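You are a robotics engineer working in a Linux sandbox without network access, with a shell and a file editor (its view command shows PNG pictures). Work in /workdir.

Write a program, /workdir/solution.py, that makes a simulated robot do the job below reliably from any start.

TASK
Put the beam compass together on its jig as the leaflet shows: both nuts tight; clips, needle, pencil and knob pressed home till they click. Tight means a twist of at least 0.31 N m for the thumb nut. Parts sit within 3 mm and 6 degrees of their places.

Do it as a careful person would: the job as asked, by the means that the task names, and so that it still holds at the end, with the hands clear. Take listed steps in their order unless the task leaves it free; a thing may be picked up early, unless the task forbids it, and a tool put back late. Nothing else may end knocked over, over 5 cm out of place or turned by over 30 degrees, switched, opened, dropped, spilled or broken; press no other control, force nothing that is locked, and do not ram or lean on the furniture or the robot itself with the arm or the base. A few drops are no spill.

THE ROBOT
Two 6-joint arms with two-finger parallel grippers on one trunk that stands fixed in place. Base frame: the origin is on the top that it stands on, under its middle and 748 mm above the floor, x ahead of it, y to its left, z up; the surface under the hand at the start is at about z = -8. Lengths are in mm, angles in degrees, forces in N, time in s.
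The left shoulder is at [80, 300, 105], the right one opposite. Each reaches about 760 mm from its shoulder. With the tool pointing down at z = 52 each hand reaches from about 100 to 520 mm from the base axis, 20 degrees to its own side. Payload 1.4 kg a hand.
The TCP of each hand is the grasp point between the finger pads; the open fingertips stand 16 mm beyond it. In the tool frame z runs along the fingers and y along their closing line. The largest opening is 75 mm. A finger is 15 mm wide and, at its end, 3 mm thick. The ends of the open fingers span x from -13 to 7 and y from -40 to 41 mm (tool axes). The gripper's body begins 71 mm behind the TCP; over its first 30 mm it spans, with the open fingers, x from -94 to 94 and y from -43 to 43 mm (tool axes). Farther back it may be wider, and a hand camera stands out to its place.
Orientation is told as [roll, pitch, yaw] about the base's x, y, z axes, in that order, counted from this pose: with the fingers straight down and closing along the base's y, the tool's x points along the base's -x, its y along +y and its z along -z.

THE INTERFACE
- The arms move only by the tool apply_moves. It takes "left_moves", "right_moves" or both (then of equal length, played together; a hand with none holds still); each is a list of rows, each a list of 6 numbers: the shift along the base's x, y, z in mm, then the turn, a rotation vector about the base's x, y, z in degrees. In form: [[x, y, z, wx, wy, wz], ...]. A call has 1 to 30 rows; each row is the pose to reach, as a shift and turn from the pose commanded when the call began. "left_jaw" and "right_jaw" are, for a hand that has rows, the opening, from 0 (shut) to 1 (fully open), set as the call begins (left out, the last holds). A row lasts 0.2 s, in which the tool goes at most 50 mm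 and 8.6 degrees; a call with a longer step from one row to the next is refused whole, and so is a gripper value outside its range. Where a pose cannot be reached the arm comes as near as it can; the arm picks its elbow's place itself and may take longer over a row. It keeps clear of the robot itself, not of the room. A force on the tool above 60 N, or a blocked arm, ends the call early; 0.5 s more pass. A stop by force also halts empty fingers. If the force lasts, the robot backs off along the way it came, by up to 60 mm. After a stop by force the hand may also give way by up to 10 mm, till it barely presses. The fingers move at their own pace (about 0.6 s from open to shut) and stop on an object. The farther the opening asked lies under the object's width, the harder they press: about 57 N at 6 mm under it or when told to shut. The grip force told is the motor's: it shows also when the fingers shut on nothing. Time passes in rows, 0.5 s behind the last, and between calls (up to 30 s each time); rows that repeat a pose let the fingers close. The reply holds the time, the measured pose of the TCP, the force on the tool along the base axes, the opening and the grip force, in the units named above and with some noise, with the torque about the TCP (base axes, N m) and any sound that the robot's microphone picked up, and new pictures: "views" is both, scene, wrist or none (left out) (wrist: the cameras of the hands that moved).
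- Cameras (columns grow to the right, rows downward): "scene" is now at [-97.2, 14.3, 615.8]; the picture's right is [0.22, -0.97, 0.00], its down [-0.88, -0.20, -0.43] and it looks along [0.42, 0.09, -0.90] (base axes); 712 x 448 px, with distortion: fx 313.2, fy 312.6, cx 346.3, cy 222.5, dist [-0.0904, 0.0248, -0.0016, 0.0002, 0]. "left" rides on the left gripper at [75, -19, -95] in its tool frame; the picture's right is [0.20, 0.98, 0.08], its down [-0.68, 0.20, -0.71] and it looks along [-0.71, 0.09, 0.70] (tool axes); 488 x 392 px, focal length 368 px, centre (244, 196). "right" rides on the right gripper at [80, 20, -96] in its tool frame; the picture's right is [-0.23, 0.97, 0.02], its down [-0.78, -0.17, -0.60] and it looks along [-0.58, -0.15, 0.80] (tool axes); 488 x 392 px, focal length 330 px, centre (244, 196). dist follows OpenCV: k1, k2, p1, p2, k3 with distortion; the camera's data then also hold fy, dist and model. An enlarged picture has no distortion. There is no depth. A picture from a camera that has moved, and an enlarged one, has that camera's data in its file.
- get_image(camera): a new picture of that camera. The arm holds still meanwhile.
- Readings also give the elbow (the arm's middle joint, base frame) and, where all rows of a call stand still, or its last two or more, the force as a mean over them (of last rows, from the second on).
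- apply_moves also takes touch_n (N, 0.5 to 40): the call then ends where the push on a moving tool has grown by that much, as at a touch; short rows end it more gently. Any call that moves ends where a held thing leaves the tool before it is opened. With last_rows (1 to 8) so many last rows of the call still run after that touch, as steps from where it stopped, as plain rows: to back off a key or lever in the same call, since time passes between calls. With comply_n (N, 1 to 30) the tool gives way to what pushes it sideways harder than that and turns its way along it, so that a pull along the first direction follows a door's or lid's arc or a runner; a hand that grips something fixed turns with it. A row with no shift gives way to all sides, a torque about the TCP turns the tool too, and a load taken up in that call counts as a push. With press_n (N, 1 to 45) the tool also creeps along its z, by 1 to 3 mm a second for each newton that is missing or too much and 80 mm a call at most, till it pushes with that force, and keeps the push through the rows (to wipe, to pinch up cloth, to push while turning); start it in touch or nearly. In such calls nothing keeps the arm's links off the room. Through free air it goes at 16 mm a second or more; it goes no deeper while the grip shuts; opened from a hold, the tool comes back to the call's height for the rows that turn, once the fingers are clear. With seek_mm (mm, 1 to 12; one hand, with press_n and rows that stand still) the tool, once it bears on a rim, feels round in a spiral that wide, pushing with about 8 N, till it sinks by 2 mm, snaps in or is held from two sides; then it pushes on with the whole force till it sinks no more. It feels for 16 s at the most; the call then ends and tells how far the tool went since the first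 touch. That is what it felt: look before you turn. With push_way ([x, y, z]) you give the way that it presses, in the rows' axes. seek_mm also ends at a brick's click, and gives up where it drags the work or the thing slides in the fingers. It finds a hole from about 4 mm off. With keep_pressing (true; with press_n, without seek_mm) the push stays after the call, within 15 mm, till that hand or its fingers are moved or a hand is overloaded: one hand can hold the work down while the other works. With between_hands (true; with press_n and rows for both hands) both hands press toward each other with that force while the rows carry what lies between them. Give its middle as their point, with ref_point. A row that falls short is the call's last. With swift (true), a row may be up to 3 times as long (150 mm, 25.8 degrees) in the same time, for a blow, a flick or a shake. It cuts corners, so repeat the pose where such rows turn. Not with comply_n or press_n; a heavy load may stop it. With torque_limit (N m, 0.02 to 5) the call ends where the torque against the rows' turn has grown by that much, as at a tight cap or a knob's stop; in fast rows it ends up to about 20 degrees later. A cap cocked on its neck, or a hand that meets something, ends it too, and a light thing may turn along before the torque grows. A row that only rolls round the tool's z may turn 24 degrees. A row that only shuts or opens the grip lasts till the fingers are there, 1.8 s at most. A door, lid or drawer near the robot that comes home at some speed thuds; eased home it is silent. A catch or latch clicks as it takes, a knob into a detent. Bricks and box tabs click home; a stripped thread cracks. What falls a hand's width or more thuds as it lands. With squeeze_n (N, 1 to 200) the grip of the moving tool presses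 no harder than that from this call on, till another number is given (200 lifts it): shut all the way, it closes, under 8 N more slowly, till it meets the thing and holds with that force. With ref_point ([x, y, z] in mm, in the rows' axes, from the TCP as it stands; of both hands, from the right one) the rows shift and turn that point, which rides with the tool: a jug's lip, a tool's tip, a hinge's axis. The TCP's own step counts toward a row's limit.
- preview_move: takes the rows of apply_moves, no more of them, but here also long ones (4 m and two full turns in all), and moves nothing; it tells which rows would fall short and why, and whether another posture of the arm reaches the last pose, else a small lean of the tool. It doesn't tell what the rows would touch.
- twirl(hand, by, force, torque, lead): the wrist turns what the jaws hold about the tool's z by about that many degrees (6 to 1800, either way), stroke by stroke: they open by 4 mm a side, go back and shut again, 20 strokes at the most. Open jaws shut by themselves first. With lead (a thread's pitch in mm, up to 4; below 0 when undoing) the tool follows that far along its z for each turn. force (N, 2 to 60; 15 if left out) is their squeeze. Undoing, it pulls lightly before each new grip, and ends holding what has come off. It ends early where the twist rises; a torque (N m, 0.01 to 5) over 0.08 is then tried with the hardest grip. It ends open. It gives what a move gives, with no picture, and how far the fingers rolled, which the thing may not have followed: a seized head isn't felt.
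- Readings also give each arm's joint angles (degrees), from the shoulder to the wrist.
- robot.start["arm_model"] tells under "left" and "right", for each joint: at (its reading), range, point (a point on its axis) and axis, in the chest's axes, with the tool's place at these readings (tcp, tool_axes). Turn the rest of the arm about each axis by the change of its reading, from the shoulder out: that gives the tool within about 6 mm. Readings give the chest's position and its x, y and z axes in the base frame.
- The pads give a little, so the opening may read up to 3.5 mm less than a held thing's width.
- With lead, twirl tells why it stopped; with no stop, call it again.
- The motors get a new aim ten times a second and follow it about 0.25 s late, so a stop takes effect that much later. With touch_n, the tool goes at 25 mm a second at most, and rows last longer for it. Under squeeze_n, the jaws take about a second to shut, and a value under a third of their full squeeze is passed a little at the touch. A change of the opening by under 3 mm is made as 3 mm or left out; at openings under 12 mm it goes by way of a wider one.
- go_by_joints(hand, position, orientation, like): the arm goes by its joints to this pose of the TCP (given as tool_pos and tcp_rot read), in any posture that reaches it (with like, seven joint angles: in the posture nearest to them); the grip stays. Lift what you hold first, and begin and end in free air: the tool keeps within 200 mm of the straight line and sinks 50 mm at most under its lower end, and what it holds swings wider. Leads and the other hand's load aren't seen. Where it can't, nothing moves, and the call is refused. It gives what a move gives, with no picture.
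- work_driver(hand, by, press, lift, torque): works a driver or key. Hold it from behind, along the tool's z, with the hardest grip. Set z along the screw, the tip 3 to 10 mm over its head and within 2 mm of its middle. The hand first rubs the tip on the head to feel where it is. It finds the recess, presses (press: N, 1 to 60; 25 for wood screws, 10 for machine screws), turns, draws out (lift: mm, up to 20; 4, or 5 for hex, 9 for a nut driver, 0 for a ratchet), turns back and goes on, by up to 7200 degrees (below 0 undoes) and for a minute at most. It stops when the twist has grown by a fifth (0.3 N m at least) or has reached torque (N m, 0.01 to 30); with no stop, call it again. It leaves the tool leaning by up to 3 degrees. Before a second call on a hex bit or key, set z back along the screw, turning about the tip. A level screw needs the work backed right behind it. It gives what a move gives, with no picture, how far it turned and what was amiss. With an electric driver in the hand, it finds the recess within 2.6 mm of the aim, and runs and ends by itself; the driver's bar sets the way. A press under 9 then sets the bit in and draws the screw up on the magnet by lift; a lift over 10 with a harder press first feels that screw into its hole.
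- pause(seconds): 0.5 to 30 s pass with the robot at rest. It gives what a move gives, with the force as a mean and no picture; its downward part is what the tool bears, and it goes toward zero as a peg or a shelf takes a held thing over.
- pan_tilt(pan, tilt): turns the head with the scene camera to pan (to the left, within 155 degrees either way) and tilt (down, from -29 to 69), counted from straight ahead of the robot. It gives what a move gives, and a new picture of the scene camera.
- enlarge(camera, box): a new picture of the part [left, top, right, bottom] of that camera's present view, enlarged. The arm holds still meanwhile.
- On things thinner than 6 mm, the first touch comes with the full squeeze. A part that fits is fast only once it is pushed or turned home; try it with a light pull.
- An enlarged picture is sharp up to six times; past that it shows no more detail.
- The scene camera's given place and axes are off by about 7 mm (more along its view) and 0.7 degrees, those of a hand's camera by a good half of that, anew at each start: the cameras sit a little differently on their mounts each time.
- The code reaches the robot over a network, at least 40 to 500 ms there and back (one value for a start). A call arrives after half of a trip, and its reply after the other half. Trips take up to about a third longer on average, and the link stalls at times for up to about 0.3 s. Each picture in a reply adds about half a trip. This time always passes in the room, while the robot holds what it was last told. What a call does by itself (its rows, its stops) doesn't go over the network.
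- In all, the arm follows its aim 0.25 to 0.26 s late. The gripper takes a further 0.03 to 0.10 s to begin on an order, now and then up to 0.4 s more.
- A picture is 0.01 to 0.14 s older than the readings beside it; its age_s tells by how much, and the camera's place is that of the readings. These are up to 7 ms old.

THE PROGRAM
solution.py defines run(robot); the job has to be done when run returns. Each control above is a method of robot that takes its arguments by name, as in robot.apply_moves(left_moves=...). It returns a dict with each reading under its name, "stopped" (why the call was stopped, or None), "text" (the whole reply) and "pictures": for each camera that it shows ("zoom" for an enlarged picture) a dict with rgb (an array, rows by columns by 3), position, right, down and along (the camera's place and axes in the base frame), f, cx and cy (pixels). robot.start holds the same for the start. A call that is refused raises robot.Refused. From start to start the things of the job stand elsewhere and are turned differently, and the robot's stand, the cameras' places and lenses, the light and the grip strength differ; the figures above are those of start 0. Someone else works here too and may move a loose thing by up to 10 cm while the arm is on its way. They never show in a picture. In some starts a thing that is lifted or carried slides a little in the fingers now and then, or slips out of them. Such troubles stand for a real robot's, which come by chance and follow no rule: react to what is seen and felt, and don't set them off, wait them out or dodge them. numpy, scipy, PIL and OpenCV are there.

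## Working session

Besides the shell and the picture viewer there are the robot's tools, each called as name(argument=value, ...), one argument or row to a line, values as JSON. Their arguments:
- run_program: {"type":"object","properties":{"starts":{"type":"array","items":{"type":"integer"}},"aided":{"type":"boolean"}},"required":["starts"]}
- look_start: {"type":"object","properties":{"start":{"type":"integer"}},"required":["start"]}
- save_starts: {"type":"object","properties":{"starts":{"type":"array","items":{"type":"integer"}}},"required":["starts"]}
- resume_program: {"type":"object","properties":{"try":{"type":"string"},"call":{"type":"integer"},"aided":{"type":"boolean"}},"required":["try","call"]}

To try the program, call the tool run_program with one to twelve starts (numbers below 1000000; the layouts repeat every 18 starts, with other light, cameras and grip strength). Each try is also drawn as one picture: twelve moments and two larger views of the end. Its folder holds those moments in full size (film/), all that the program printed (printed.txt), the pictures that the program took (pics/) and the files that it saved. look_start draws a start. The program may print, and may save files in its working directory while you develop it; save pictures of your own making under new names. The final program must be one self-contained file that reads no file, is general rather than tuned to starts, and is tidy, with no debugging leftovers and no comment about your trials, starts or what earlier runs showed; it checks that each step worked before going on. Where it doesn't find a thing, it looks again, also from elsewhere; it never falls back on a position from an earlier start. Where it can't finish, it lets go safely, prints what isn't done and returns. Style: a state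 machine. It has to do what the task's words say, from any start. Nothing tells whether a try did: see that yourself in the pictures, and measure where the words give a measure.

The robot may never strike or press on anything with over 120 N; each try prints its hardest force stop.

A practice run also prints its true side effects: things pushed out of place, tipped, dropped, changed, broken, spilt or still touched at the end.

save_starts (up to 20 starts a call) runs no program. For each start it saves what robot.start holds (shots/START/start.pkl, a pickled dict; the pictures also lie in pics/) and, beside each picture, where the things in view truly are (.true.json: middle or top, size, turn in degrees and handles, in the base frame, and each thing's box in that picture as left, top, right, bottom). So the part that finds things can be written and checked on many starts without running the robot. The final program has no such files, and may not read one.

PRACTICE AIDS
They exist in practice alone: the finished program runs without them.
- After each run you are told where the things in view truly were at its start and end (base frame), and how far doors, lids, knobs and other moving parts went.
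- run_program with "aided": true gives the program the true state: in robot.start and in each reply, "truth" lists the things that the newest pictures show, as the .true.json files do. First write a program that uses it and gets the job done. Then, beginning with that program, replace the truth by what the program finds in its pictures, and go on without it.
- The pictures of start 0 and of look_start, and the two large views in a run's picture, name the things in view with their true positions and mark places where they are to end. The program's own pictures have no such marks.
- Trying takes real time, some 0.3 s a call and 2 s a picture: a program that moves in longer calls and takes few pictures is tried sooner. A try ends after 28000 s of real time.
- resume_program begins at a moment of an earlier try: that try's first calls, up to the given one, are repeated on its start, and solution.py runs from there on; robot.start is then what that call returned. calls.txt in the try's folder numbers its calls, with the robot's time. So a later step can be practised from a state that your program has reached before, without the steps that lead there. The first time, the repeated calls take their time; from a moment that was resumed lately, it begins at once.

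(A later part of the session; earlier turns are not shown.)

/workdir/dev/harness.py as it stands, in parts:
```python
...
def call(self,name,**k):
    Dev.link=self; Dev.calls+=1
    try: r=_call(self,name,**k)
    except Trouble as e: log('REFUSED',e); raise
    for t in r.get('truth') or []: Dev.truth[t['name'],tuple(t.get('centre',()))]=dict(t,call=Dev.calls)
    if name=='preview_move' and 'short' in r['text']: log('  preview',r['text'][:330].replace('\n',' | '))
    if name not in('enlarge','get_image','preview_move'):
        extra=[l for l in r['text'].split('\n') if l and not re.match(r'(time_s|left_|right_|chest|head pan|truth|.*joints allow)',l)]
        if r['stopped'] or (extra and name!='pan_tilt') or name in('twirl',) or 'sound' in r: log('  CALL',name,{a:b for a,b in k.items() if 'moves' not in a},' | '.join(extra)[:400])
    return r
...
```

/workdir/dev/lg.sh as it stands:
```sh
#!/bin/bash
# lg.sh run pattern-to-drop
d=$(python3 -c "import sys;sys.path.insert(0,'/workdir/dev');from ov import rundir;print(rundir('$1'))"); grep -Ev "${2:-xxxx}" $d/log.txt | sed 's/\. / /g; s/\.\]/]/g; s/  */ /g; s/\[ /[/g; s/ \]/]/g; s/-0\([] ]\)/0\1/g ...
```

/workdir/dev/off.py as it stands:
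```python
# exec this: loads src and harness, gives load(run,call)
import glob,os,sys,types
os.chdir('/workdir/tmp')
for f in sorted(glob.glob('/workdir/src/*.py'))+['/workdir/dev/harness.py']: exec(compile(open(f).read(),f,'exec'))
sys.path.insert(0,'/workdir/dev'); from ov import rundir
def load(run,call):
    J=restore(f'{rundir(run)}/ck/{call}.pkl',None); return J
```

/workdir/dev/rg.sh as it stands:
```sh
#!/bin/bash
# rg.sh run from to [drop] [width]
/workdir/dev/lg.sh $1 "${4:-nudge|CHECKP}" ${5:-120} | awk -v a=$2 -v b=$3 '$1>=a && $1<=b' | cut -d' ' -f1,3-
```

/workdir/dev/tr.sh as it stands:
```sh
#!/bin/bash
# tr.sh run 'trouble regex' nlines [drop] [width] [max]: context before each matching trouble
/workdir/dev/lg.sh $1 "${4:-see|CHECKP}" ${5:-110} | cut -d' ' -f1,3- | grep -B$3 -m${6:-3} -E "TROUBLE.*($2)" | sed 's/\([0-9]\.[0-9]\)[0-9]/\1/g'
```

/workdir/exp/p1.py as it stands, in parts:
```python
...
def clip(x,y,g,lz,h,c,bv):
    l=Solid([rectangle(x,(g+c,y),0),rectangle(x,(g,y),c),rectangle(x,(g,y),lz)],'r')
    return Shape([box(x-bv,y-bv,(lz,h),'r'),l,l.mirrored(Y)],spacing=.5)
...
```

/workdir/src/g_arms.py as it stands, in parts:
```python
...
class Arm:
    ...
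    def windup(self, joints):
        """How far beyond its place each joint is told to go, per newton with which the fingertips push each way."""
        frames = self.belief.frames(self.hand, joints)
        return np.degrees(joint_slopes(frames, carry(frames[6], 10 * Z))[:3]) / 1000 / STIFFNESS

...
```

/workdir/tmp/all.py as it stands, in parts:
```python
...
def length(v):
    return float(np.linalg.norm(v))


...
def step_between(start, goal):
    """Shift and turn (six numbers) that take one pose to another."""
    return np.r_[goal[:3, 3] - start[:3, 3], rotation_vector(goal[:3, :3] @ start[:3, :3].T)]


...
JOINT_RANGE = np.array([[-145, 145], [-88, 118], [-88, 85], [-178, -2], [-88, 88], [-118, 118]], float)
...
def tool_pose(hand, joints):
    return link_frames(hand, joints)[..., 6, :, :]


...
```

run_program(
  starts=[136,137,138,139,141,142,143,144,145,146],
  aided=true,
)

```text
start 136: the program ran to its end; ended at 3068 s after 1886 calls; force stops 0; side effects: the hand isn't clear of beam knob; picture: runs/040_start136/film.png
truly, at the start (base frame, mm): needle head middle [366.0, 181.0, 16.0], turned 109.0 degrees; pencil head middle [336.0, 416.0, 25.0], turned -133.0 degrees; compass beam middle [293.0, -145.0, 6.0], turned 6.0 degrees; pressure pad middle [254.0, 369.0, 11.0], turned -81.0 degrees; pressure pad middle [266.0, 290.0, 11.0], turned 88.0 degrees; thumb nut middle [208.0, 344.0, 6.0], turned 125.0 degrees; end clip middle [277.0, -245.0, 5.0], turned 104.0 degrees; thumb nut middle [327.0, 272.0, 6.0], turned 81.0 degrees; end clip middle [230.0, -199.0, -3.0], turned 84.0 degrees; compass needle middle [266.0, -186.0, 49.0], turned 72.0 degrees; holder pencil middle [280.0, -216.0, 57.0], turned -100.0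 degrees; wooden knob middle [395.0, -36.0, 1.0], turned 36.0 degrees; beam board middle [375.0, -203.0, 20.0], turned -84.0 degrees; head board middle [265.0, 330.0, -1.0], turned -81.0 degrees; white t-shirt middle [437.0, -474.0, 29.0], its own corners (two of the hem, then the upper outer ends) [[427.0, -412.0, -4.0], [441.0, -474.0, -4.0], [350.0, -527.0, -4.0], [506.0, -414.0, -4.0]], the middle of its top edge [447.0, -564.0, -2.0], 19% lying open; laundry tray middle [431.0, -474.0, 20.0], turned -81.0 degrees
truly, at the end (base frame, mm): needle head middle [278.0, 139.0, 68.0], turned -81.0 degrees; pencil head middle [299.0, 2.0, 68.0], turned -82.0 degrees; compass beam middle [301.0, 72.0, 70.0], turned 98.0 degrees; end clip middle [316.0, -31.0, 74.0], turned -83.0 degrees; thumb nut middle [311.0, 3.0, 92.0], turned 139.0 degrees; compass needle middle [263.0, 137.0, 64.0], turned 111.0 degrees; holder pencil middle [283.0, -1.0, 69.0], turned -60.0 degrees; wooden knob middle [395.0, -36.0, 1.0], turned 36.0 degrees; compass jig middle [287.0, 70.0, 31.0], turned -81.0 degrees; beam board middle [373.0, -204.0, 20.0], turned -84.0 degrees; compass leaflet middle [606.0, 91.0, 123.0], turned -85.0 degrees; head board middle [265.0, 330.0, -1.0], turned -81.0 degrees; laundry tray middle [431.0, -474.0, 20.0], turned -81.0 degrees
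truly, parts that move: light switch rocker turns from -7 (shut) to 7 (open) degrees: 7 at the start, 7 to 7 on the way, 7 at the end
TAKE: the right hand does not get into place
TAKE: the clip 2 is not where it should be
PRESS: the right arm did not get there: stopped in row 4 (right hand): the arm was blocked; the commanded pose is now the measured one
PRESS: the left arm did not get there: stopped in row 3 (right hand): the arm was blocked; the commanded pose is now the measured one
PRESS: the right arm did not get there: out of reach
PRESS: the right arm did not get there: stopped in row 4 (right hand): the arm was blocked; the commanded pose is now the measured one
TAKE: the knob is not where it should be
TAKE: the knob is not where it should be
TAKE: the knob is not where it should be
TAKE: the knob is not where it should be
TAKE: the knob is not where it should be
TAKE: the knob is not where it should be
TAKE: the knob is not where it should be
crashed

start 137: the program ran to its end; ended at 1790 s after 1214 calls; force stops 0; side effects: none; picture: runs/040_start137/film.png
truly, at the start (base frame, mm): needle head middle [405.0, 287.0, 37.0], turned -81.0 degrees; pencil head middle [362.0, 369.0, 37.0], turned -135.0 degrees; compass beam middle [292.0, -288.0, 26.0], turned 171.0 degrees; pressure pad middle [324.0, 338.0, 20.0], turned -88.0 degrees; pressure pad middle [326.0, 262.0, 20.0], turned -88.0 degrees; thumb nut middle [249.0, 319.0, 15.0], turned 144.0 degrees; end clip middle [365.0, -136.0, 7.0], turned -21.0 degrees; thumb nut middle [401.0, 106.0, 7.0], turned 110.0 degrees; end clip middle [172.0, -123.0, 10.0], turned 81.0 degrees; compass needle middle [184.0, -171.0, 70.0], turned -99.0 degrees; holder pencil middle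 [176.0, -223.0, 75.0], turned -99.0 degrees; wooden knob middle [314.0, -178.0, 22.0], turned 21.0 degrees; head board middle [331.0, 300.0, 8.0], turned -88.0 degrees; beam board middle [300.0, -238.0, 34.0], turned -99.0 degrees; flag middle [441.0, 538.0, 18.0], its own corners [[403.0, 467.0, 4.0], [386.0, 567.0, 0.0], [400.0, 631.0, 0.0], [532.0, 492.0, 1.0]], 36% lying open; white t-shirt middle [261.0, -539.0, 38.0], its own corners (two of the hem, then the upper outer ends) [[269.0, -478.0, 5.0], [265.0, -541.0, 5.0], [162.0, -565.0, 4.0], [345.0, -502.0, 4.0]], the middle of its top edge [245.0, -629.0, 7.0], 19% lying open
truly, at the end (base frame, mm): needle head middle [285.0, 104.0, 88.0], turned -98.0 degrees; pencil head middle [264.0, -53.0, 88.0], turned -98.0 degrees; compass beam middle [289.0, 24.0, 90.0], turned -98.0 degrees; pressure pad middle [299.0, 103.0, 103.0], turned -98.0 degrees; thumb nut middle [300.0, 102.0, 115.0], turned 10.0 degrees; end clip middle [305.0, 142.0, 95.0], turned 82.0 degrees; thumb nut middle [278.0, -55.0, 115.0], turned 88.0 degrees; end clip middle [273.0, -93.0, 95.0], turned -98.0 degrees; compass needle middle [268.0, 107.0, 83.0], turned -24.0 degrees; holder pencil middle [246.0, -50.0, 89.0], turned 1.0 degrees; wooden knob middle [268.0, 107.0, 144.0], turned -38.0 degrees; head board middle [331.0, 300.0, 8.0], turned -88.0 degrees; white t-shirt middle [261.0, -539.0, 38.0], its own corners (two of the hem, then the upper outer ends) [[269.0, -478.0, 5.0], [265.0, -541.0, 5.0], [162.0, -565.0, 4.0], [345.0, -502.0, 4.0]], the middle of its top edge [245.0, -629.0, 7.0], 19% lying open; beam board middle [298.0, -236.0, 34.0], turned -100.0 degrees; laundry tray middle [255.0, -537.0, 26.0], turned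 -98.0 degrees; flag middle [441.0, 538.0, 18.0], its own corners [[403.0, 467.0, 4.0], [386.0, 567.0, 0.0], [400.0, 631.0, 0.0], [532.0, 492.0, 1.0]], 36% lying open
TAKE: the right arm has no free way
The compass is assembled.

start 138: the program ran to its end; ended at 2215 s after 1553 calls; force stops 0; side effects: none; picture: runs/040_start138/film.png
truly, at the start (base frame, mm): needle head middle [303.0, 306.0, 31.0], turned -148.0 degrees; pencil head middle [263.0, 405.0, 31.0], turned -67.0 degrees; compass beam middle [162.0, -87.0, 4.0], turned -84.0 degrees; pressure pad middle [221.0, 390.0, 16.0], turned -88.0 degrees; pressure pad middle [223.0, 319.0, 16.0], turned -88.0 degrees; thumb nut middle [357.0, 418.0, 3.0], turned -115.0 degrees; end clip middle [359.0, -37.0, 3.0], turned -108.0 degrees; thumb nut middle [158.0, 327.0, 12.0], turned 177.0 degrees; end clip middle [391.0, -153.0, 12.0], turned -167.0 degrees; compass needle middle [212.0, -201.0, 59.0], turned 130.0 degrees; holder pencil middle [215.0, -142.0, 64.0], turned -163.0 degrees; wooden knob middle [377.0, -107.0, 16.0], turned 170.0 degrees; beam board middle [330.0, -170.0, 27.0], turned -82.0 degrees; head board middle [228.0, 355.0, 5.0], turned -88.0 degrees; white t-shirt middle [342.0, -483.0, 35.0], its own corners (two of the hem, then the upper outer ends) [[339.0, -421.0, 2.0], [346.0, -484.0, 2.0], [250.0, -527.0, 2.0], [417.0, -430.0, 2.0]], the middle of its top edge [343.0, -574.0, 4.0], 19% lying open; laundry tray middle [336.0, -482.0, 23.0], turned -87.0 degrees
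truly, at the end (base frame, mm): compass beam middle [266.0, 65.0, 77.0], turned -90.0 degrees; end clip middle [266.0, -40.0, 81.0], turned 90.0 degrees; end clip middle [266.0, 170.0, 81.0], turned -90.0 degrees; compass needle middle [179.0, -242.0, 4.0], turned 145.0 degrees; holder pencil middle [215.0, -142.0, 64.0], turned -163.0 degrees; wooden knob middle [377.0, -107.0, 16.0], turned 170.0 degrees; white t-shirt middle [342.0, -483.0, 35.0], its own corners (two of the hem, then the upper outer ends) [[339.0, -421.0, 2.0], [346.0, -484.0, 2.0], [250.0, -527.0, 2.0], [417.0, -430.0, 2.0]], the middle of its top edge [343.0, -574.0, 4.0], 19% lying open; laundry tray middle [336.0, -482.0, 23.0], turned -87.0 degrees; beam board middle [331.0, -169.0, 27.0], turned -82.0 degrees
truly, parts that move: light switch rocker turns from -7 (shut) to 7 (open) degrees: 7 at the start, 7 to 7 on the way, 7 at the end
APPROACH: the nut 2 is not where it was
APPROACH: the needle is not where it was
APPROACH: the needle is not where it was
LOCATE: the needle was not found
APPROACH: the needle is not where it was
APPROACH: the needle is not where it was
APPROACH: the needle is not where it was
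LOCATE: the needle was not found
crashed

start 139: the program ran to its end; ended at 2763 s after 1745 calls; force stops 0; side effects: none; picture: runs/040_start139/film.png
truly, at the start (base frame, mm): needle head middle [272.0, 295.0, 20.0], turned -138.0 degrees; pencil head middle [448.0, 390.0, 29.0], turned 161.0 degrees; compass beam middle [299.0, -262.0, 18.0], turned 168.0 degrees; pressure pad middle [408.0, 360.0, 14.0], turned -94.0 degrees; pressure pad middle [403.0, 284.0, 14.0], turned -94.0 degrees; thumb nut middle [330.0, 409.0, 6.0], turned 160.0 degrees; end clip middle [276.0, -188.0, 9.0], turned -13.0 degrees; thumb nut middle [474.0, 159.0, 0.0], turned 108.0 degrees; end clip middle [415.0, -126.0, 0.0], turned -88.0 degrees; compass needle middle [204.0, -147.0, 59.0], turned 144.0 degrees; holder pencil middle [194.0, -196.0, 64.0], turned -102.0 degrees; wooden knob middle [183.0, -75.0, 4.0], turned -152.0 degrees; head board middle [411.0, 322.0, 2.0], turned -94.0 degrees; beam board middle [309.0, -215.0, 25.0], turned -102.0 degrees; white t-shirt middle [257.0, -486.0, 32.0], its own corners (two of the hem, then the upper outer ends) [[271.0, -426.0, -1.0], [260.0, -488.0, -1.0], [156.0, -503.0, -2.0], [344.0, -457.0, -2.0]], the middle of its top edge [233.0, -574.0, 0.0], 19% lying open; compass jig middle [332.0, 64.0, 37.0], turned -105.0 degrees
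truly, at the end (base frame, mm): needle head middle [352.0, 136.0, 76.0], turned -105.0 degrees; pencil head middle [315.0, -8.0, 76.0], turned -105.0 degrees; compass beam middle [347.0, 61.0, 78.0], turned -105.0 degrees; pressure pad middle [365.0, 132.0, 90.0], turned -107.0 degrees; thumb nut middle [365.0, 132.0, 101.0], turned -11.0 degrees; end clip middle [319.0, -46.0, 82.0], turned -105.0 degrees; thumb nut middle [328.0, -11.0, 101.0], turned 80.0 degrees; end clip middle [375.0, 168.0, 82.0], turned 75.0 degrees; compass needle middle [337.0, 140.0, 72.0], turned -155.0 degrees; holder pencil middle [299.0, -3.0, 77.0], turned -51.0 degrees; wooden knob middle [337.0, 140.0, 128.0], turned -110.0 degrees; white t-shirt middle [257.0, -486.0, 32.0], its own corners (two of the hem, then the upper outer ends) [[271.0, -426.0, -1.0], [260.0, -488.0, -1.0], [156.0, -503.0, -2.0], [344.0, -457.0, -2.0]], the middle of its top edge [233.0, -574.0, 0.0], 19% lying open; head board middle [411.0, 322.0, 2.0], turned -94.0 degrees; laundry tray middle [251.0, -484.0, 21.0], turned -103.0 degrees; beam board middle [300.0, -215.0, 25.0], turned -102.0 degrees
PLACE: the pad 2 sticks on its way down
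PLACE: the pad 2 sticks on its way down
APPROACH: the nut 2 is not where it was
PLAN: no hand can bring the nut 2 to its place
PRESS: the left hand does not get into place
TAKE: the right hand does not get into place
TAKE: the knob is not where it should be
TAKE: the knob is not where it should be
The compass is assembled.

start 141: the program ran to its end; ended at 1292 s after 826 calls; force stops 0; side effects: beam clip is still touched; picture: runs/040_start141/film.png
truly, at the start (base frame, mm): needle head middle [402.0, 337.0, 37.0], turned -64.0 degrees; pencil head middle [225.0, 249.0, 37.0], turned -106.0 degrees; compass beam middle [325.0, -314.0, 25.0], turned 177.0 degrees; pressure pad middle [306.0, 319.0, 20.0], turned -87.0 degrees; pressure pad middle [310.0, 237.0, 20.0], turned -87.0 degrees; thumb nut middle [264.0, 318.0, 15.0], turned 160.0 degrees; end clip middle [261.0, -282.0, 16.0], turned -177.0 degrees; thumb nut middle [418.0, 143.0, 6.0], turned -129.0 degrees; end clip middle [362.0, -283.0, 16.0], turned -7.0 degrees; compass needle middle [205.0, -210.0, 69.0], turned -93.0 degrees; holder pencil middle [203.0, -262.0, 75.0], turned -166.0 degrees; wooden knob middle [284.0, -225.0, 21.0], turned -119.0 degrees; head board middle [314.0, 278.0, 7.0], turned -87.0 degrees; beam board middle [327.0, -264.0, 33.0], turned -93.0 degrees; flag middle [402.0, 539.0, 17.0], its own corners [[372.0, 465.0, 4.0], [344.0, 562.0, 0.0], [350.0, 627.0, 0.0], [497.0, 503.0, 1.0]], 36% lying open; white t-shirt middle [341.0, -552.0, 38.0], its own corners (two of the hem, then the upper outer ends) [[343.0, -489.0, 4.0], [345.0, -553.0, 4.0], [246.0, -588.0, 4.0], [420.0, -505.0, 4.0]], the middle of its top edge [335.0, -642.0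, 6.0], 19% lying open
truly, at the end (base frame, mm): compass beam middle [315.0, 3.0, 90.0], turned -91.0 degrees; end clip middle [261.0, -282.0, 16.0], turned 176.0 degrees; thumb nut middle [314.0, -77.0, 114.0], turned -1.0 degrees; end clip middle [300.0, 0.0, 68.0], turned -93.0 degrees; compass needle middle [205.0, -210.0, 69.0], turned -93.0 degrees; wooden knob middle [286.0, -226.0, 21.0], turned -29.0 degrees; compass jig middle [299.0, 3.0, 45.0], turned -91.0 degrees; beam board middle [327.0, -264.0, 33.0], turned -93.0 degrees; compass leaflet middle [611.0, -10.0, 132.0], turned -92.0 degrees; white t-shirt middle [341.0, -552.0, 38.0], its own corners (two of the hem, then the upper outer ends) [[343.0, -489.0, 4.0], [345.0, -553.0, 4.0], [246.0, -588.0, 4.0], [420.0, -505.0, 4.0]], the middle of its top edge [335.0, -642.0, 6.0], 19% lying open; laundry tray middle [335.0, -550.0, 27.0], turned -92.0 degrees
TAKE: the left hand does not get into place
TAKE: the clip 1 is not where it should be
CARRY: the left arm has no free way
CARRY: the left arm has no free way
PUT_BACK: the left arm has no free way
SET_DOWN: the left hand does not get into place
CARRY: the left arm has no free way
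crashed

start 142: the program ran to its end; ended at 1798 s after 1145 calls; force stops 0; side effects: none; picture: runs/040_start142/film.png
truly, at the start (base frame, mm): needle head middle [179.0, 42.0, 28.0], turned 143.0 degrees; pencil head middle [354.0, 141.0, 28.0], turned 51.0 degrees; compass beam middle [402.0, -431.0, 16.0], turned -169.0 degrees; pressure pad middle [254.0, 155.0, 15.0], turned -78.0 degrees; pressure pad middle [270.0, 81.0, 15.0], turned -78.0 degrees; thumb nut middle [227.0, 204.0, -1.0], turned 51.0 degrees; end clip middle [455.0, -243.0, -1.0], turned 164.0 degrees; thumb nut middle [412.0, -20.0, -1.0], turned 62.0 degrees; end clip middle [450.0, -331.0, 8.0], turned 54.0 degrees; compass needle middle [274.0, -364.0, 56.0], turned -79.0 degrees; wooden knob middle [419.0, -389.0, 13.0], turned 86.0 degrees; beam board middle [393.0, -386.0, 24.0], turned -79.0 degrees; flag middle [328.0, 406.0, 11.0], its own corners [[311.0, 327.0, -3.0], [266.0, 418.0, -7.0], [262.0, 483.0, -7.0], [427.0, 387.0, -6.0]], 36% lying open; compass jig middle [308.0, -133.0, 35.0], turned -82.0 degrees; head board middle [268.0, 119.0, 2.0], turned -78.0 degrees; compass leaflet middle [611.0, -118.0, 125.0], turned -82.0 degrees
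truly, at the end (base frame, mm): needle head middle [300.0, -62.0, 73.0], turned -82.0 degrees; pencil head middle [320.0, -204.0, 73.0], turned -82.0 degrees; compass beam middle [323.0, -131.0, 75.0], turned -82.0 degrees; pressure pad middle [312.0, -60.0, 86.0], turned -84.0 degrees; thumb nut middle [333.0, -202.0, 97.0], turned -117.0 degrees; end clip middle [308.0, -25.0, 79.0], turned 97.0 degrees; thumb nut middle [312.0, -60.0, 97.0], turned 15.0 degrees; end clip middle [338.0, -238.0, 79.0], turned 98.0 degrees; compass needle middle [284.0, -64.0, 69.0], turned -86.0 degrees; holder pencil middle [304.0, -206.0, 74.0], turned -37.0 degrees; wooden knob middle [284.0, -64.0, 124.0], turned 158.0 degrees; beam board middle [393.0, -386.0, 24.0], turned -79.0 degrees; compass jig middle [308.0, -134.0, 35.0], turned -82.0 degrees; head board middle [268.0, 119.0, 2.0], turned -77.0 degrees
truly, parts that move: light switch rocker turns from -7 (shut) to 7 (open) degrees: 7 at the start, 7 to 7 on the way, 7 at the end
The compass is assembled.

start 143: the program ran to its end; ended at 3387 s after 1871 calls; force stops 0; side effects: none; picture: runs/040_start143/film.png
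truly, at the start (base frame, mm): needle head middle [465.0, 199.0, 27.0], turned -175.0 degrees; pencil head middle [302.0, 302.0, 18.0], turned 178.0 degrees; compass beam middle [409.0, -285.0, 8.0], turned -95.0 degrees; pressure pad middle [357.0, 244.0, 13.0], turned -86.0 degrees; pressure pad middle [362.0, 170.0, 13.0], turned -86.0 degrees; thumb nut middle [437.0, 276.0, 8.0], turned 19.0 degrees; end clip middle [300.0, -327.0, 7.0], turned 154.0 degrees; thumb nut middle [295.0, 182.0, 8.0], turned -44.0 degrees; end clip middle [302.0, -277.0, 7.0], turned 107.0 degrees; compass needle middle [251.0, -280.0, 56.0], turned -86.0 degrees; holder pencil middle [254.0, -329.0, 61.0], turned -86.0 degrees; wooden knob middle [197.0, -296.0, 3.0], turned -157.0 degrees; beam board middle [369.0, -317.0, 23.0], turned -86.0 degrees; head board middle [365.0, 207.0, 0.0], turned -86.0 degrees; flag middle [446.0, 467.0, 10.0], its own corners [[413.0, 394.0, -4.0], [389.0, 492.0, -8.0], [398.0, 557.0, -8.0], [540.0, 427.0, -7.0]], 36% lying open; compass jig middle [313.0, -56.0, 34.0], turned -94.0 degrees
truly, at the end (base frame, mm): needle head middle [316.0, 18.0, 71.0], turned -94.0 degrees; pencil head middle [306.0, -128.0, 71.0], turned -94.0 degrees; compass beam middle [324.0, -55.0, 76.0], turned -94.0 degrees; pressure pad middle [326.0, 17.0, 87.0], turned -95.0 degrees; pressure pad middle [316.0, -128.0, 87.0], turned -95.0 degrees; thumb nut middle [315.0, -128.0, 98.0], turned 87.0 degrees; end clip middle [315.0, -164.0, 80.0], turned -94.0 degrees; thumb nut middle [325.0, 17.0, 98.0], turned 46.0 degrees; end clip middle [330.0, 53.0, 80.0], turned 86.0 degrees; compass needle middle [301.0, 19.0, 65.0], turned -43.0 degrees; holder pencil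 middle [289.0, -127.0, 71.0], turned -71.0 degrees; wooden knob middle [197.0, -296.0, 3.0], turned -157.0 degrees; compass jig middle [313.0, -55.0, 34.0], turned -94.0 degrees; beam board middle [369.0, -318.0, 23.0], turned -86.0 degrees; flag middle [446.0, 467.0, 10.0], its own corners [[413.0, 394.0, -4.0], [389.0, 492.0, -8.0], [398.0, 557.0, -8.0], [540.0, 427.0, -7.0]], 36% lying open; compass leaflet middle [635.0, -49.0, 124.0], turned -93.0 degrees
truly, parts that move: light switch rocker turns from -7 (shut) to 7 (open) degrees: 7 at the start, 7 to 7 on the way, 7 at the end
INSERT: the pad 1 does not enter
INSERT: the pad 1 does not enter
SCREW: the left hand does not get into place
TAKE: the clip 2 is not where it should be
TAKE: the clip 2 is not where it should be
VERIFY: the pencil is not where it should be
PLAN: no hand can bring the pencil to its place
LOCATE: the pencil was not found
PLAN: no hand can bring the pencil to its place
LOCATE: the pencil was not found
PLAN: no hand can bring the pencil to its place
LOCATE: the pencil was not found
crashed

start 144: the program ran to its end; ended at 2136 s after 1236 calls; force stops 0; side effects: none; picture: runs/040_start144/film.png
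truly, at the start (base frame, mm): needle head middle [433.0, 241.0, 31.0], turned 9.0 degrees; pencil head middle [418.0, 399.0, 21.0], turned -126.0 degrees; compass beam middle [354.0, -254.0, 19.0], turned 179.0 degrees; pressure pad middle [381.0, 340.0, 14.0], turned -104.0 degrees; pressure pad middle [365.0, 272.0, 14.0], turned -104.0 degrees; thumb nut middle [241.0, 392.0, 0.0], turned -175.0 degrees; end clip middle [209.0, -158.0, 9.0], turned 161.0 degrees; thumb nut middle [218.0, 304.0, 0.0], turned 68.0 degrees; end clip middle [280.0, -139.0, 9.0], turned 130.0 degrees; compass needle middle [232.0, -153.0, 62.0], turned -91.0 degrees; holder pencil middle [235.0, -220.0, 67.0], turned -2.0 degrees; wooden knob middle [407.0, -66.0, 5.0], turned 167.0 degrees; head board middle [378.0, 305.0, 1.0], turned -104.0 degrees; beam board middle [355.0, -204.0, 27.0], turned -91.0 degrees; white t-shirt middle [359.0, -505.0, 32.0], its own corners (two of the hem, then the upper outer ends) [[360.0, -443.0, -2.0], [363.0, -506.0, -2.0], [264.0, -542.0, -2.0], [438.0, -458.0, -2.0]], the middle of its top edge [354.0, -595.0, 0.0], 19% lying open; laundry tray middle [353.0, -504.0, 22.0], turned -91.0 degrees
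truly, at the end (base frame, mm): needle head middle [310.0, 136.0, 80.0], turned -91.0 degrees; pencil head middle [306.0, -21.0, 80.0], turned -91.0 degrees; compass beam middle [322.0, 58.0, 83.0], turned -91.0 degrees; pressure pad middle [324.0, 136.0, 95.0], turned -93.0 degrees; pressure pad middle [320.0, -21.0, 95.0], turned -92.0 degrees; thumb nut middle [324.0, 136.0, 107.0], turned -17.0 degrees; end clip middle [325.0, 175.0, 87.0], turned 88.0 degrees; thumb nut middle [320.0, -21.0, 107.0], turned -74.0 degrees; end clip middle [320.0, -60.0, 87.0], turned -91.0 degrees; compass needle middle [292.0, 137.0, 76.0], turned -16.0 degrees; holder pencil middle [289.0, -21.0, 81.0], turned 12.0 degrees; wooden knob middle [292.0, 137.0, 136.0], turned 166.0 degrees; white t-shirt middle [359.0, -505.0, 32.0], its own corners (two of the hem, then the upper outer ends) [[360.0, -443.0, -2.0], [363.0, -506.0, -2.0], [264.0, -542.0, -2.0], [438.0, -458.0, -2.0]], the middle of its top edge [354.0, -595.0, 0.0], 19% lying open; head board middle [379.0, 304.0, 1.0], turned -104.0 degrees; laundry tray middle [353.0, -504.0, 22.0], turned -91.0 degrees; beam board middle [355.0, -204.0, 27.0], turned -91.0 degrees
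TAKE: the clip 1 is not where it should be
TAKE: the clip 1 is not where it should be
The compass is assembled.

start 145: the program ran to its end; ended at 1574 s after 1108 calls; force stops 0; side effects: beam bar is still touched; picture: runs/040_start145/film.png
truly, at the start (base frame, mm): needle head middle [521.0, 470.0, 30.0], turned -32.0 degrees; pencil head middle [531.0, 407.0, 30.0], turned 70.0 degrees; compass beam middle [319.0, -102.0, 19.0], turned 173.0 degrees; pressure pad middle [452.0, 521.0, 15.0], turned -115.0 degrees; pressure pad middle [422.0, 457.0, 15.0], turned -115.0 degrees; thumb nut middle [377.0, 569.0, 10.0], turned 13.0 degrees; end clip middle [400.0, 49.0, 1.0], turned -57.0 degrees; thumb nut middle [516.0, 326.0, 1.0], turned -92.0 degrees; end clip middle [256.0, -8.0, 10.0], turned -44.0 degrees; compass needle middle [213.0, 8.0, 61.0], turned -97.0 degrees; holder pencil middle [206.0, -42.0, 66.0], turned -97.0 degrees; wooden knob middle [306.0, 62.0, 5.0], turned 125.0 degrees; white t-shirt middle [276.0, -335.0, 32.0], its own corners (two of the hem, then the upper outer ends) [[291.0, -275.0, -1.0], [280.0, -337.0, -1.0], [175.0, -350.0, -2.0], [363.0, -307.0, -2.0]], the middle of its top edge [251.0, -422.0, 1.0], 19% lying open; laundry tray middle [271.0, -332.0, 20.0], turned -104.0 degrees; beam board middle [325.0, -54.0, 27.0], turned -97.0 degrees; head board middle [443.0, 487.0, 2.0], turned -115.0 degrees
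truly, at the end (base frame, mm): needle head middle [368.0, 299.0, 78.0], turned -104.0 degrees; pencil head middle [332.0, 151.0, 78.0], turned -104.0 degrees; compass beam middle [363.0, 222.0, 81.0], turned 76.0 degrees; pressure pad middle [381.0, 295.0, 93.0], turned -105.0 degrees; pressure pad middle [345.0, 148.0, 93.0], turned -105.0 degrees; thumb nut middle [381.0, 296.0, 104.0], turned -50.0 degrees; end clip middle [336.0, 112.0, 85.0], turned -103.0 degrees; thumb nut middle [345.0, 148.0, 104.0], turned 35.0 degrees; end clip middle [390.0, 332.0, 85.0], turned 76.0 degrees; compass needle middle [352.0, 303.0, 74.0], turned -42.0 degrees; holder pencil middle [315.0, 155.0, 80.0], turned -39.0 degrees; wooden knob middle [306.0, 62.0, 5.0], turned 125.0 degrees; compass jig middle [348.0, 225.0, 38.0], turned -104.0 degrees; head board middle [443.0, 487.0, 2.0], turned -115.0 degrees; compass leaflet middle [668.0, 222.0, 126.0], turned -108.0 degrees; beam board middle [325.0, -54.0, 27.0], turned -97.0 degrees
PRESS: the right arm did not get there: stopped in row 4 (right hand): the arm was blocked; the commanded pose is now the measured one
PRESS: the right arm did not get there: out of reach
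RECOVER: the right arm did not get there: out of reach
RECOVER: go_by_joints was refused: it found no way there; nothing moved
RECOVER: go_by_joints was refused: it found no way there; nothing moved
RECOVER: go_by_joints was refused: it found no way there; nothing moved
RECOVER: go_by_joints was refused: it found no way there; nothing moved
RECOVER: go_by_joints was refused: it found no way there; nothing moved
crashed

start 146: the program ran to its end; ended at 1876 s after 1208 calls; force stops 0; side effects: none; picture: runs/040_start146/film.png
truly, at the start (base frame, mm): needle head middle [406.0, 161.0, 26.0], turned 63.0 degrees; pencil head middle [336.0, 346.0, 35.0], turned -176.0 degrees; compass beam middle [323.0, -289.0, 24.0], turned 4.0 degrees; pressure pad middle [241.0, 317.0, 19.0], turned -87.0 degrees; pressure pad middle [245.0, 242.0, 19.0], turned -87.0 degrees; thumb nut middle [188.0, 335.0, 14.0], turned 152.0 degrees; end clip middle [394.0, -75.0, 6.0], turned 95.0 degrees; thumb nut middle [290.0, 226.0, 14.0], turned -145.0 degrees; end clip middle [366.0, -201.0, 15.0], turned 179.0 degrees; compass needle middle [200.0, -203.0, 65.0], turned -86.0 degrees; holder pencil middle [204.0, -253.0, 70.0], turned -86.0 degrees; wooden knob middle [173.0, -153.0, 10.0], turned 115.0 degrees; beam board middle [320.0, -242.0, 31.0], turned -86.0 degrees; head board middle [249.0, 280.0, 7.0], turned -87.0 degrees; white t-shirt middle [356.0, -543.0, 37.0], its own corners (two of the hem, then the upper outer ends) [[353.0, -481.0, 4.0], [360.0, -544.0, 4.0], [264.0, -586.0, 4.0], [432.0, -491.0, 4.0]], the middle of its top edge [356.0, -634.0, 6.0], 19% lying open; flag middle [342.0, 549.0, 17.0], its own corners [[316.0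, 472.0, 4.0], [282.0, 567.0, 0.0], [284.0, 633.0, 0.0], [439.0, 520.0, 1.0]], 36% lying open
truly, at the end (base frame, mm): needle head middle [279.0, 86.0, 82.0], turned -87.0 degrees; pencil head middle [286.0, -62.0, 82.0], turned -87.0 degrees; compass beam middle [296.0, 13.0, 84.0], turned 93.0 degrees; pressure pad middle [292.0, 88.0, 96.0], turned -88.0 degrees; thumb nut middle [299.0, -62.0, 107.0], turned 55.0 degrees; end clip middle [301.0, -98.0, 88.0], turned -88.0 degrees; thumb nut middle [292.0, 87.0, 107.0], turned 33.0 degrees; end clip middle [291.0, 124.0, 88.0], turned 93.0 degrees; compass needle middle [263.0, 86.0, 78.0], turned -39.0 degrees; holder pencil middle [269.0, -63.0, 83.0], turned 109.0 degrees; wooden knob middle [262.0, 86.0, 135.0], turned -167.0 degrees; white t-shirt middle [356.0, -543.0, 37.0], its own corners (two of the hem, then the upper outer ends) [[353.0, -481.0, 4.0], [360.0, -544.0, 4.0], [264.0, -586.0, 4.0], [432.0, -491.0, 4.0]], the middle of its top edge [356.0, -634.0, 6.0], 19% lying open; beam board middle [320.0, -241.0, 31.0], turned -86.0 degrees; head board middle [249.0, 280.0, 7.0], turned -87.0 degrees; laundry tray middle [350.0, -542.0, 25.0], turned -88.0 degrees; flag middle [342.0, 549.0, 17.0], its own corners [[316.0, 472.0, 4.0], [282.0, 567.0, 0.0], [284.0, 633.0, 0.0], [439.0, 520.0, 1.0]], 36% lying open
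The compass is assembled.
```

```bash
cd /workdir && dev/tr.sh 040:145 'TROUBLE press' 14 'see|nudge|CHECKP' 260 2; dev/rg.sh 040:145 1098 1106 'see|nudge|CHECKP' 330
```

```text
1098 CALL go_by_joints {'hand': 'right', 'position': [318.8, 153.0, 280.3], 'orientation': [-29.9, 28.9, 155.8], 'like': [73.3, 44.7, 0.0, 20.6, 84.6, 118.8, -98.2]} stops so far: 1
1098 TROUBLE recover the right arm did not get there: out of reach
1099 CALL go_by_joints {'hand': 'right', 'position': [319.1, 152.7, 279.9], 'orientation': [-29.8, 28.9, 155.8], 'like': [73.3, 44.7, 0.0, 20.8, 84.6, 118.7, -98.2]} stops so far: 1
1100 CALL apply_moves {'swift': False, 'right_jaw': 0.6639999999999999} stops so far: 1
1101 CALL apply_moves {'swift': False} right hand out of reach, approached as far as the arm can: row 1 (row 1: the arm would meet the other arm; short by 9.0 mm and 1.0 degrees) | stops so far: 1
1102 REFUSED go_by_joints was refused: it found no way there; nothing moved
1102 TROUBLE recover go_by_joints was refused: it found no way there; nothing moved
1103 REFUSED go_by_joints was refused: it found no way there; nothing moved
1103 TROUBLE recover go_by_joints was refused: it found no way there; nothing moved
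1104 REFUSED go_by_joints was refused: it found no way there; nothing moved
1104 TROUBLE recover go_by_joints was refused: it found no way there; nothing moved
1105 REFUSED go_by_joints was refused: it found no way there; nothing moved
1105 TROUBLE recover go_by_joints was refused: it found no way there; nothing moved
1106 REFUSED go_by_joints was refused: it found no way there; nothing moved
1106 TROUBLE recover go_by_joints was refused: it found no way there; nothing moved
```

```bash
cd /workdir && dev/tr.sh 040:136 'TROUBLE press' 7 'see|nudge|CHECKP|miss' 200 4
```

```text
(no output)
```

```bash
cd /workdir && cat dev/tr.sh; dev/rg.sh 040:145 1076 1098 'see|nudge' 260; dev/lg.sh 040:136 'see|nudge|photo|miss|push|exam|dip| wind|torque grew| aim' 220 | grep -B4 'TROUBLE press' | grep -v go_by
```

```text
#!/bin/bash
# tr.sh run 'trouble regex' nlines [drop] [width] [max]: context before each matching trouble
/workdir/dev/lg.sh $1 "${4:-see|CHECKP}" ${5:-110} | cut -d' ' -f1,3- | grep -B$3 -m${6:-3} -E "TROUBLE.*($2)" | sed 's/\([0-9]\.[0-9]\)[0-9]/\1/g'
1077 VERIFY pencil [0.1 -0.1 0.6 -0.2 -0.1 0]
1077 CHECKPOINT brace pencil cpu 98
1078 CALL go_by_joints {'hand': 'left', 'position': [291.2, 150.1, 164.0], 'orientation': [-1.9, -26.1, -10.5], 'like': [34.8, -12.7, 0.0, 108.0, 59.9, 98.7, 21.9]} stops so far: 1
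1079 CALL apply_moves {'swift': False, 'left_jaw': 0.6666666666666666} stops so far: 1
1080 CALL apply_moves {'swift': False, 'left_jaw': 0.6666666666666666} stops so far: 1
1083 CALL apply_moves {'swift': False, 'left_jaw': 0.3474666666666667} stops so far: 1
1084 miss [0.23 -0.62 1.28 0.18 0.05 -0.07] F [3.1 0.4 1.3]
1084 aim 1 0.6
1085 CALL apply_moves {'swift': False} stops so far: 1
1086 miss [-1.07 1.56 0.07 -0.14 0.03 0.29] F [3 1.1 0.2]
1087 CALL apply_moves {'swift': False} stops so far: 1
1088 miss [-0.17 1.12 -0.24 -0.05 0.31 0.27] F [-0.9 1.2 -0.8]
1088 aim 2 0.7
1089 CALL apply_moves {'swift': False, 'squeeze_n': 200, 'left_jaw': 0.0} stops so far: 1
1089 PLAN pencil left insert cost 13.1 open 26 lean 30/0 cpu 0.8
1089 CHECKPOINT press pencil cpu 99
1091 CALL go_by_joints {'hand': 'right', 'position': [313.4, -368.6, 355.1], 'orientation': [0.0, -46.9, -15.2], 'like': [-15.1, -14.8, 0.0, 69.3, 78.6, 90.0, 0.0]} stops so far: 1
1092 CALL apply_moves {'swift': False, 'right_jaw': 0.6666666666666666} stops so far: 1
1093 CALL apply_moves {'swift': False, 'right_jaw': 0.6666666666666666} right hand out of reach, approached as far as the arm can: row 11 (row 11: the arm would meet the other arm; short by 5.0 mm and 1.0 degrees) | stops so far: 1
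1094 CALL go_by_joints {'hand': 'right', 'position': [319.0, 155.2, 277.4], 'orientation': [-30.0, 28.5, 155.6], 'like': [73.4, 44.7, 0.0, 21.3, 83.9, 118.5, -97.8]} stops so far: 1
1094 TROUBLE press the right arm did not get there: out of reach
1094 CHECKPOINT recover pencil cpu 99
1095 CALL go_by_joints {'hand': 'right', 'position': [319.5, 154.3, 282.5], 'orientation': [-30.7, 28.8, 155.3], 'like': [73.3, 44.8, 0.0, 20.3, 84.2, 118.7, -98.2]} stops so far: 1
1096 CALL apply_moves {'swift': False, 'right_jaw': 0.6639999999999999} stops so far: 1
1097 CALL apply_moves {'swift': False} right hand out of reach, approached as far as the arm can: row 2 (row 2: the arm would meet the other arm; short by 3.0 mm and 1.0 degrees) | stops so far: 1
1098 CALL go_by_joints {'hand': 'right', 'position': [318.8, 153.0, 280.3], 'orientation': [-29.9, 28.9, 155.8], 'like': [73.3, 44.7, 0.0, 20.6, 84.6, 118.8, -98.2]} stops so far: 1
1098 TROUBLE recover the right arm did not get there: out of reach
1098 CHECKPOINT recover pencil cpu 99
1133 1897s PLAN pencil left insert cost 16.6 open 26 lean 30/0 cpu 0.6
1133 1897s CHECKPOINT press pencil cpu 155
1168 1953s CALL apply_moves {'swift': False} stops so far: 1 | stopped in row 4 (right hand): the arm was blocked; the commanded pose is now the measured one
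1169 1954s TROUBLE press the right arm did not get there: stopped in row 4 (right hand): the arm was blocked; the commanded pose is now the measured one
--
1261 2099s CALL apply_moves {'swift': False} stops so far: 1
1262 2100s CALL apply_moves {'swift': False} stops so far: 1
1263 2102s CALL apply_moves {'swift': False} stops so far: 2 | stopped in row 3 (right hand): the arm was blocked; the commanded pose is now the measured one
1264 2103s TROUBLE press the left arm did not get there: stopped in row 3 (right hand): the arm was blocked; the commanded pose is now the measured one
--
1382 2273s CALL apply_moves {'swift': False} stops so far: 2
1383 2274s CALL apply_moves {'swift': False} stops so far: 2
1384 2275s CALL apply_moves {'swift': False} right hand out of reach, approached as far as the arm can: row 2 (row 2: the arm would meet the robot's body; short by 3.0 mm and 1.0 degrees) | stops so far: 2
1385 2276s TROUBLE press the right arm did not get there: out of reach
--
1507 2457s CALL apply_moves {'swift': False} stops so far: 2
1508 2458s CALL apply_moves {'swift': False} stops so far: 2
1509 2460s CALL apply_moves {'swift': False} stops so far: 3 | stopped in row 4 (right hand): the arm was blocked; the commanded pose is now the measured one
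1510 2461s TROUBLE press the right arm did not get there: stopped in row 4 (right hand): the arm was blocked; the commanded pose is now the measured one
```

```bash
cd /workdir && sed -i "s/|truth|.\*joints allow)/|truth|stops so far|.*joints allow)/" dev/harness.py; for r in runs/040*; do sed -i -E '/CALL [a-z_]+ \{.*\} stops so far: [0-9]+$/d' $r/log.txt; done; dev/rg.sh 040:136 1133 1169 'see|nudge|miss' 130;  dev/rg.sh 040:136 1255 1264 'see|nudge|miss|push l' 130; dev/rg.sh 040:136 1500 1510 'see|nudge|miss|push l' 130; dev/tr.sh 040:145 'blocked' 14 'see|nudge|CHECKP|miss|push l' 130 1; dev/lg.sh 040:136 'see|nudge|photo|miss|CHECKP|push l|exam|dip| wind|torque grew| aim' 120 | grep -B3 -A5 snap | tail -10
```

```text
1133 PLAN pencil left insert cost 16.6 open 26 lean 30/0 cpu 0.6
1133 CHECKPOINT press pencil cpu 155
1141 aim 1 0.4
1147 aim 3 0.5
1149 push l [2 -4 -13] F [-3 2 11] [0.2 0.1 0] d [0.1 0.2 -1 0.2 0.1 0] False
1150 push r [0 0 -6] F [1 0 5] [0 -0.2 0] d [-1 0 -1.5 0 0.5 0] False
1151 push l [3 -4 -14] F [-4 1 13] [0.3 0.1 0] d [0.4 0 -0.1 0 -0.1 0] False
1152 push r [0 0 -9] F [0 -1 8] [0 -0.2 0] d [-0.4 0 -0.6 0 0.2 0] False
1153 push l [4 -4 -16] F [-3 2 14] [0.2 0.1 0] d [0.1 0 -0.3 0 0 0] False
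1154 push r [0 0 -12] F [0 1 12] [-0.1 -0.3 0] d [-0.3 -0.5 -1 -0.1 0.1 0] False
1155 push l [5 -4 -17] F [-4 3 17] [0.2 0.1 0] d [0.3 0.2 -0.2 0.1 -0.1 0] False
1156 push r [0 0 -15] F [1 0 16] [-0.1 -0.2 0] d [-0.8 0.2 -0.8 0 0.2 0.1] False
1157 push l [6 -4 -19] F [-6 3 18] [0.1 0 -0.1] d [0.2 -0.1 -0.2 0 0 0] False
1158 push r [0 0 -18] F [0 0 18] [-0.1 -0.2 0] d [-0.2 -0.1 -0.9 -0.1 0.1 0] False
1159 push l [7 -4 -20] F [-6 3 19] [0 0 -0.1] d [0.1 0 -0.5 0 0.1 0] False
1160 push r [0 0 -21] F [0 -2 23] [-0.1 -0.2 0] d [-0.7 -1.3 -2.2 -0.4 0.2 0] False
1161 push l [8 -4 -22] F [-7 4 20] [-0.1 0.1 -0.1] d [0.3 0 -0.5 0.1 0 0] False
1162 push r [0 0 -24] F [0 0 25] [-0.1 -0.4 0] d [-0.5 -0.8 -3.9 -0.6 0.3 0] False
1163 push l [9 -4 -23] F [-8 1 20] [0 0.1 0] d [0 0.1 -1 0.1 0.2 0] False
1164 push r [0 0 -27] F [0 -1 29] [-0.1 -0.4 0.1] d [-0.7 0.1 -1.1 0 0.1 0.1] False
1165 push l [10 -4 -25] F [-9 3 20] [-0.1 0 -0.1] d [0.2 -0.1 -0.9 0.1 0.1 0] False
1166 push r [0 0 -30] F [0 -1 32] [-0.1 -0.5 0.1] d [-0.5 0.1 -0.8 0.1 0.2 0] False
1167 push l [11 -4 -26] F [-8 1 24] [-0.2 0.1 -0.1] d [0.2 0.2 -0.2 0.1 0 0] False
1168 CALL apply_moves {'swift': False} stops so far: 1 | stopped in row 4 (right hand): the arm was blocked; the commanded p
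1169 TROUBLE press the right arm did not get there: stopped in row 4 (right hand): the arm was blocked; the commanded pose i
1169 CHECKPOINT recover pencil cpu 156
1256 push r [0 0 -21] F [1 -1 21] [-0.2 -0.3 0] d [-0.3 0 -1 0 0.2 0] False
1258 push r [0 0 -24] F [0 -1 25] [-0.2 -0.4 0] d [-0.6 0 -0.6 0 0.1 0.1] False
1260 push r [0 0 -27] F [0 2 28] [-0.2 -0.5 0.1] d [-0.4 -1.3 -2 -0.3 0.2 0] False
1262 push r [0 0 -30] F [1 2 32] [-0.2 -0.4 0.1] d [-0.9 0.1 -3.7 -0.1 0.2 -0.1] False
1263 CALL apply_moves {'swift': False} stops so far: 2 | stopped in row 3 (right hand): the arm was blocked; the commanded p
1264 TROUBLE press the left arm did not get there: stopped in row 3 (right hand): the arm was blocked; the commanded pose is
1264 CHECKPOINT recover pencil cpu 169
1501 push r [0 0 -15] F [2 -2 16] [-0.1 -0.2 0] d [-0.2 -0.1 -1 -0.1 0.2 0.1] False
1503 push r [0 0 -18] F [-1 1 18] [-0.1 -0.3 0] d [-0.1 0 -0.9 0 0.1 0] False
1505 push r [0 0 -21] F [2 -3 23] [-0.1 -0.1 0] d [-0.2 0 -1.5 0 0.2 0] False
1507 push r [0 0 -24] F [0 -2 25] [-0.1 -0.3 0] d [-0.3 -1.1 -3.8 -0.6 0.3 0] False
1509 CALL apply_moves {'swift': False} stops so far: 3 | stopped in row 4 (right hand): the arm was blocked; the commanded p
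1510 TROUBLE press the right arm did not get there: stopped in row 4 (right hand): the arm was blocked; the commanded pose i
1510 CHECKPOINT recover pencil cpu 201
799 VERIFY clip 2 [0.1 -0.4 3.2 -0.5 1.3 -0.2]
806 aim 1 0.2
808 aim 1 0.5
809 PLAN clip 2 left insert cost 4.4 open 26 lean 21/0 cpu 0.8
822 aim 3 0.8
826 aim 2 0.8
829 push r [0 0 -6] F [0 2 5] [0.1 0 -0.1] d [-0.8 -0.6 -1.7 -0.2 0.3 0] False
831 push r [0 0 -9] F [1 2 8] [0.1 0 0] d [-0.7 -0.8 -1.1 -0.2 0.2 0] False
833 push r [0 0 -12] F [1 1 12] [0 0.1 0] d [-0.9 -1 -1.7 -0.3 0.3 -0.1] False
835 push r [0 0 -15] F [2 2 17] [0 0.1 0] d [-1.1 -0.9 -2.4 -0.2 0.3 0.1] False
837 push r [0 0 -18] F [0 -1 18] [0.2 0 0] d [-1.2 -0.7 -2.4 -0.3 0.3 0] False
839 push r [0 0 -21] F [1 1 21] [0.2 0 0] d [-0.9 -0.4 -5.3 -0.5 0.6 0.1] False
841 push r [0 0 -24] F [2 2 27] [0.1 0.1 0] d [-1.2 -0.2 -1.5 -0.1 0.3 0.1] False
843 CALL apply_moves {'swift': False} stops so far: 1 | stopped in row 4 (right hand): the arm was blocked; the commanded po
844 TROUBLE press the right arm did not get there: stopped in row 4 (right hand): the arm was blocked; the commanded pose is
--
1601 2622s push r [0 0 -21] F [0 3 23] [0 -0.2 0] d [-0.7 -0.8 -2.9 -0.1 0.2 0.1] False
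1603 2625s push r [0 0 -24] F [-1 3 26] [0 -0.3 -0.1] d [-0.4 -0.1 -0.7 -0.1 0.1 0.1] False
1605 2628s push r [0 0 -27] F [0 2 29] [0 -0.3 0] d [-0.3 -0.2 -0.8 -0.1 0.1 0.1] False
1607 2630s CALL apply_moves {'swift': False} heard: snap | stops so far: 3
1607 2630s push r [0 0 -30] F [-2 4 34] [0.2 -0.6 0] d [-0.6 -0.5 -1.3 -0.1 0.1 0.1] True
1608 2633s push r [0 0 0] F [-2 -4 3] [-0.1 0 0] d [4.7 4.9 11.9 1.9 -1.7 -0.4] True
1613 2644s PLAN pencil right insert cost 9.9 open 31 lean 45/0 cpu 1.0
1615 2644s VERIFY pencil [0.2 -0.3 -0.1 -1 -0.2 0]
1618 2658s tipped [-0.1 0.3 0.2 0.2 0 0]
```

```bash
cd /workdir; grep -h -A1 "arm was blocked" runs/040_start{136,145}/log.txt | grep -v TROUBLE | cut -c1-60; grep -h "^\(1169\|1264\|1510\|844\) .*go_by" runs/040_start{136,145}/log.txt; ls runs/040_start136/ck | sort -n | awk '$1+0>1160 && $1+0<1620' | xargs; cat > exp/t.py <<'E'
exec(open('/workdir/dev/off.py').read())
for r,c,f in (('040:136',1169,33),('040:136',1264,30),('040:136',1510,27),('040:145',844,27)):
    J=load(r,c); arm=J.hands['right'].arm; q=arm.motors
    for F in (f-3,f):
        w=-F*arm.windup(q)[2]; d=step_between(tool_pose('right',q),tool_pose('right',np.clip(q+w,*JOINT_RANGE.T)))
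        print(r,F,q.round(),w.round(),d.round(),round(length(d[:3])),round(length(d[3:])))
E
python3 exp/t.py
```

```text
1168 1953s   CALL apply_moves {'swift': False} stops so far:
1169 1954s CHECKPOINT recover pencil cpu 156
--
1263 2102s   CALL apply_moves {'swift': False} stops so far:
1264 2103s CHECKPOINT recover pencil cpu 169
--
1509 2460s   CALL apply_moves {'swift': False} stops so far:
1510 2461s CHECKPOINT recover pencil cpu 201
--
843 1232s   CALL apply_moves {'swift': False} stops so far: 
844 1233s CHECKPOINT recover clip 2 cpu 84
1169.pkl 1178.pkl 1180.pkl 1222.pkl 1233.pkl 1264.pkl 1273.pkl 1275.pkl 1345.pkl 1356.pkl 1385.pkl 1393.pkl 1395.pkl 1467.pkl 1478.pkl 1510.pkl 1519.pkl 1535.pkl 1550.pkl 1553.pkl 1566.pkl 1577.pkl 1615.pkl 1619.pkl
040:136 30 [ 76.  13.  20. -41. -38.  99.] [ 0.  7.  6.  5. 28. -0.] [ -79.  -43. -112.  -11.   32.   -1.] 144 34
040:136 33 [ 76.  13.  20. -41. -38.  99.] [ 0.  8.  6.  6. 31. -0.] [ -88.  -49. -120.  -12.   35.   -2.] 157 37
040:136 27 [ 79.  28.   7. -26. -43.  75.] [ 0.  6.  4. -7. 27.  0.] [ -59.   -2. -108.    2.   26.   -5.] 123 27
040:136 30 [ 79.  28.   7. -26. -43.  75.] [ 0.  7.  4. -8. 30.  0.] [ -67.   -3. -118.    3.   29.   -5.] 135 30
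040:136 24 [ 82.  20.  27. -51. -61.  92.] [ 0.  6.  4.  2. 28. -0.] [ -44.  -26. -115.   -7.   29.   -0.] 126 30
040:136 27 [ 82.  20.  27. -51. -61.  92.] [ 0.  6.  4.  2. 31. -0.] [ -52.  -31. -127.   -7.   33.   -1.] 141 34
040:145 24 [ 53.  15.  15. -83.  17.  14.] [ 0.  8.  7. 25. -4. -0.] [ -79. -124. -141.  -35.   22.   -2.] 204 41
040:145 27 [ 53.  15.  15. -83.  17.  14.] [ 0.  9.  8. 29. -5. -0.] [ -91. -142. -150.  -39.   24.   -3.] 226 46
```

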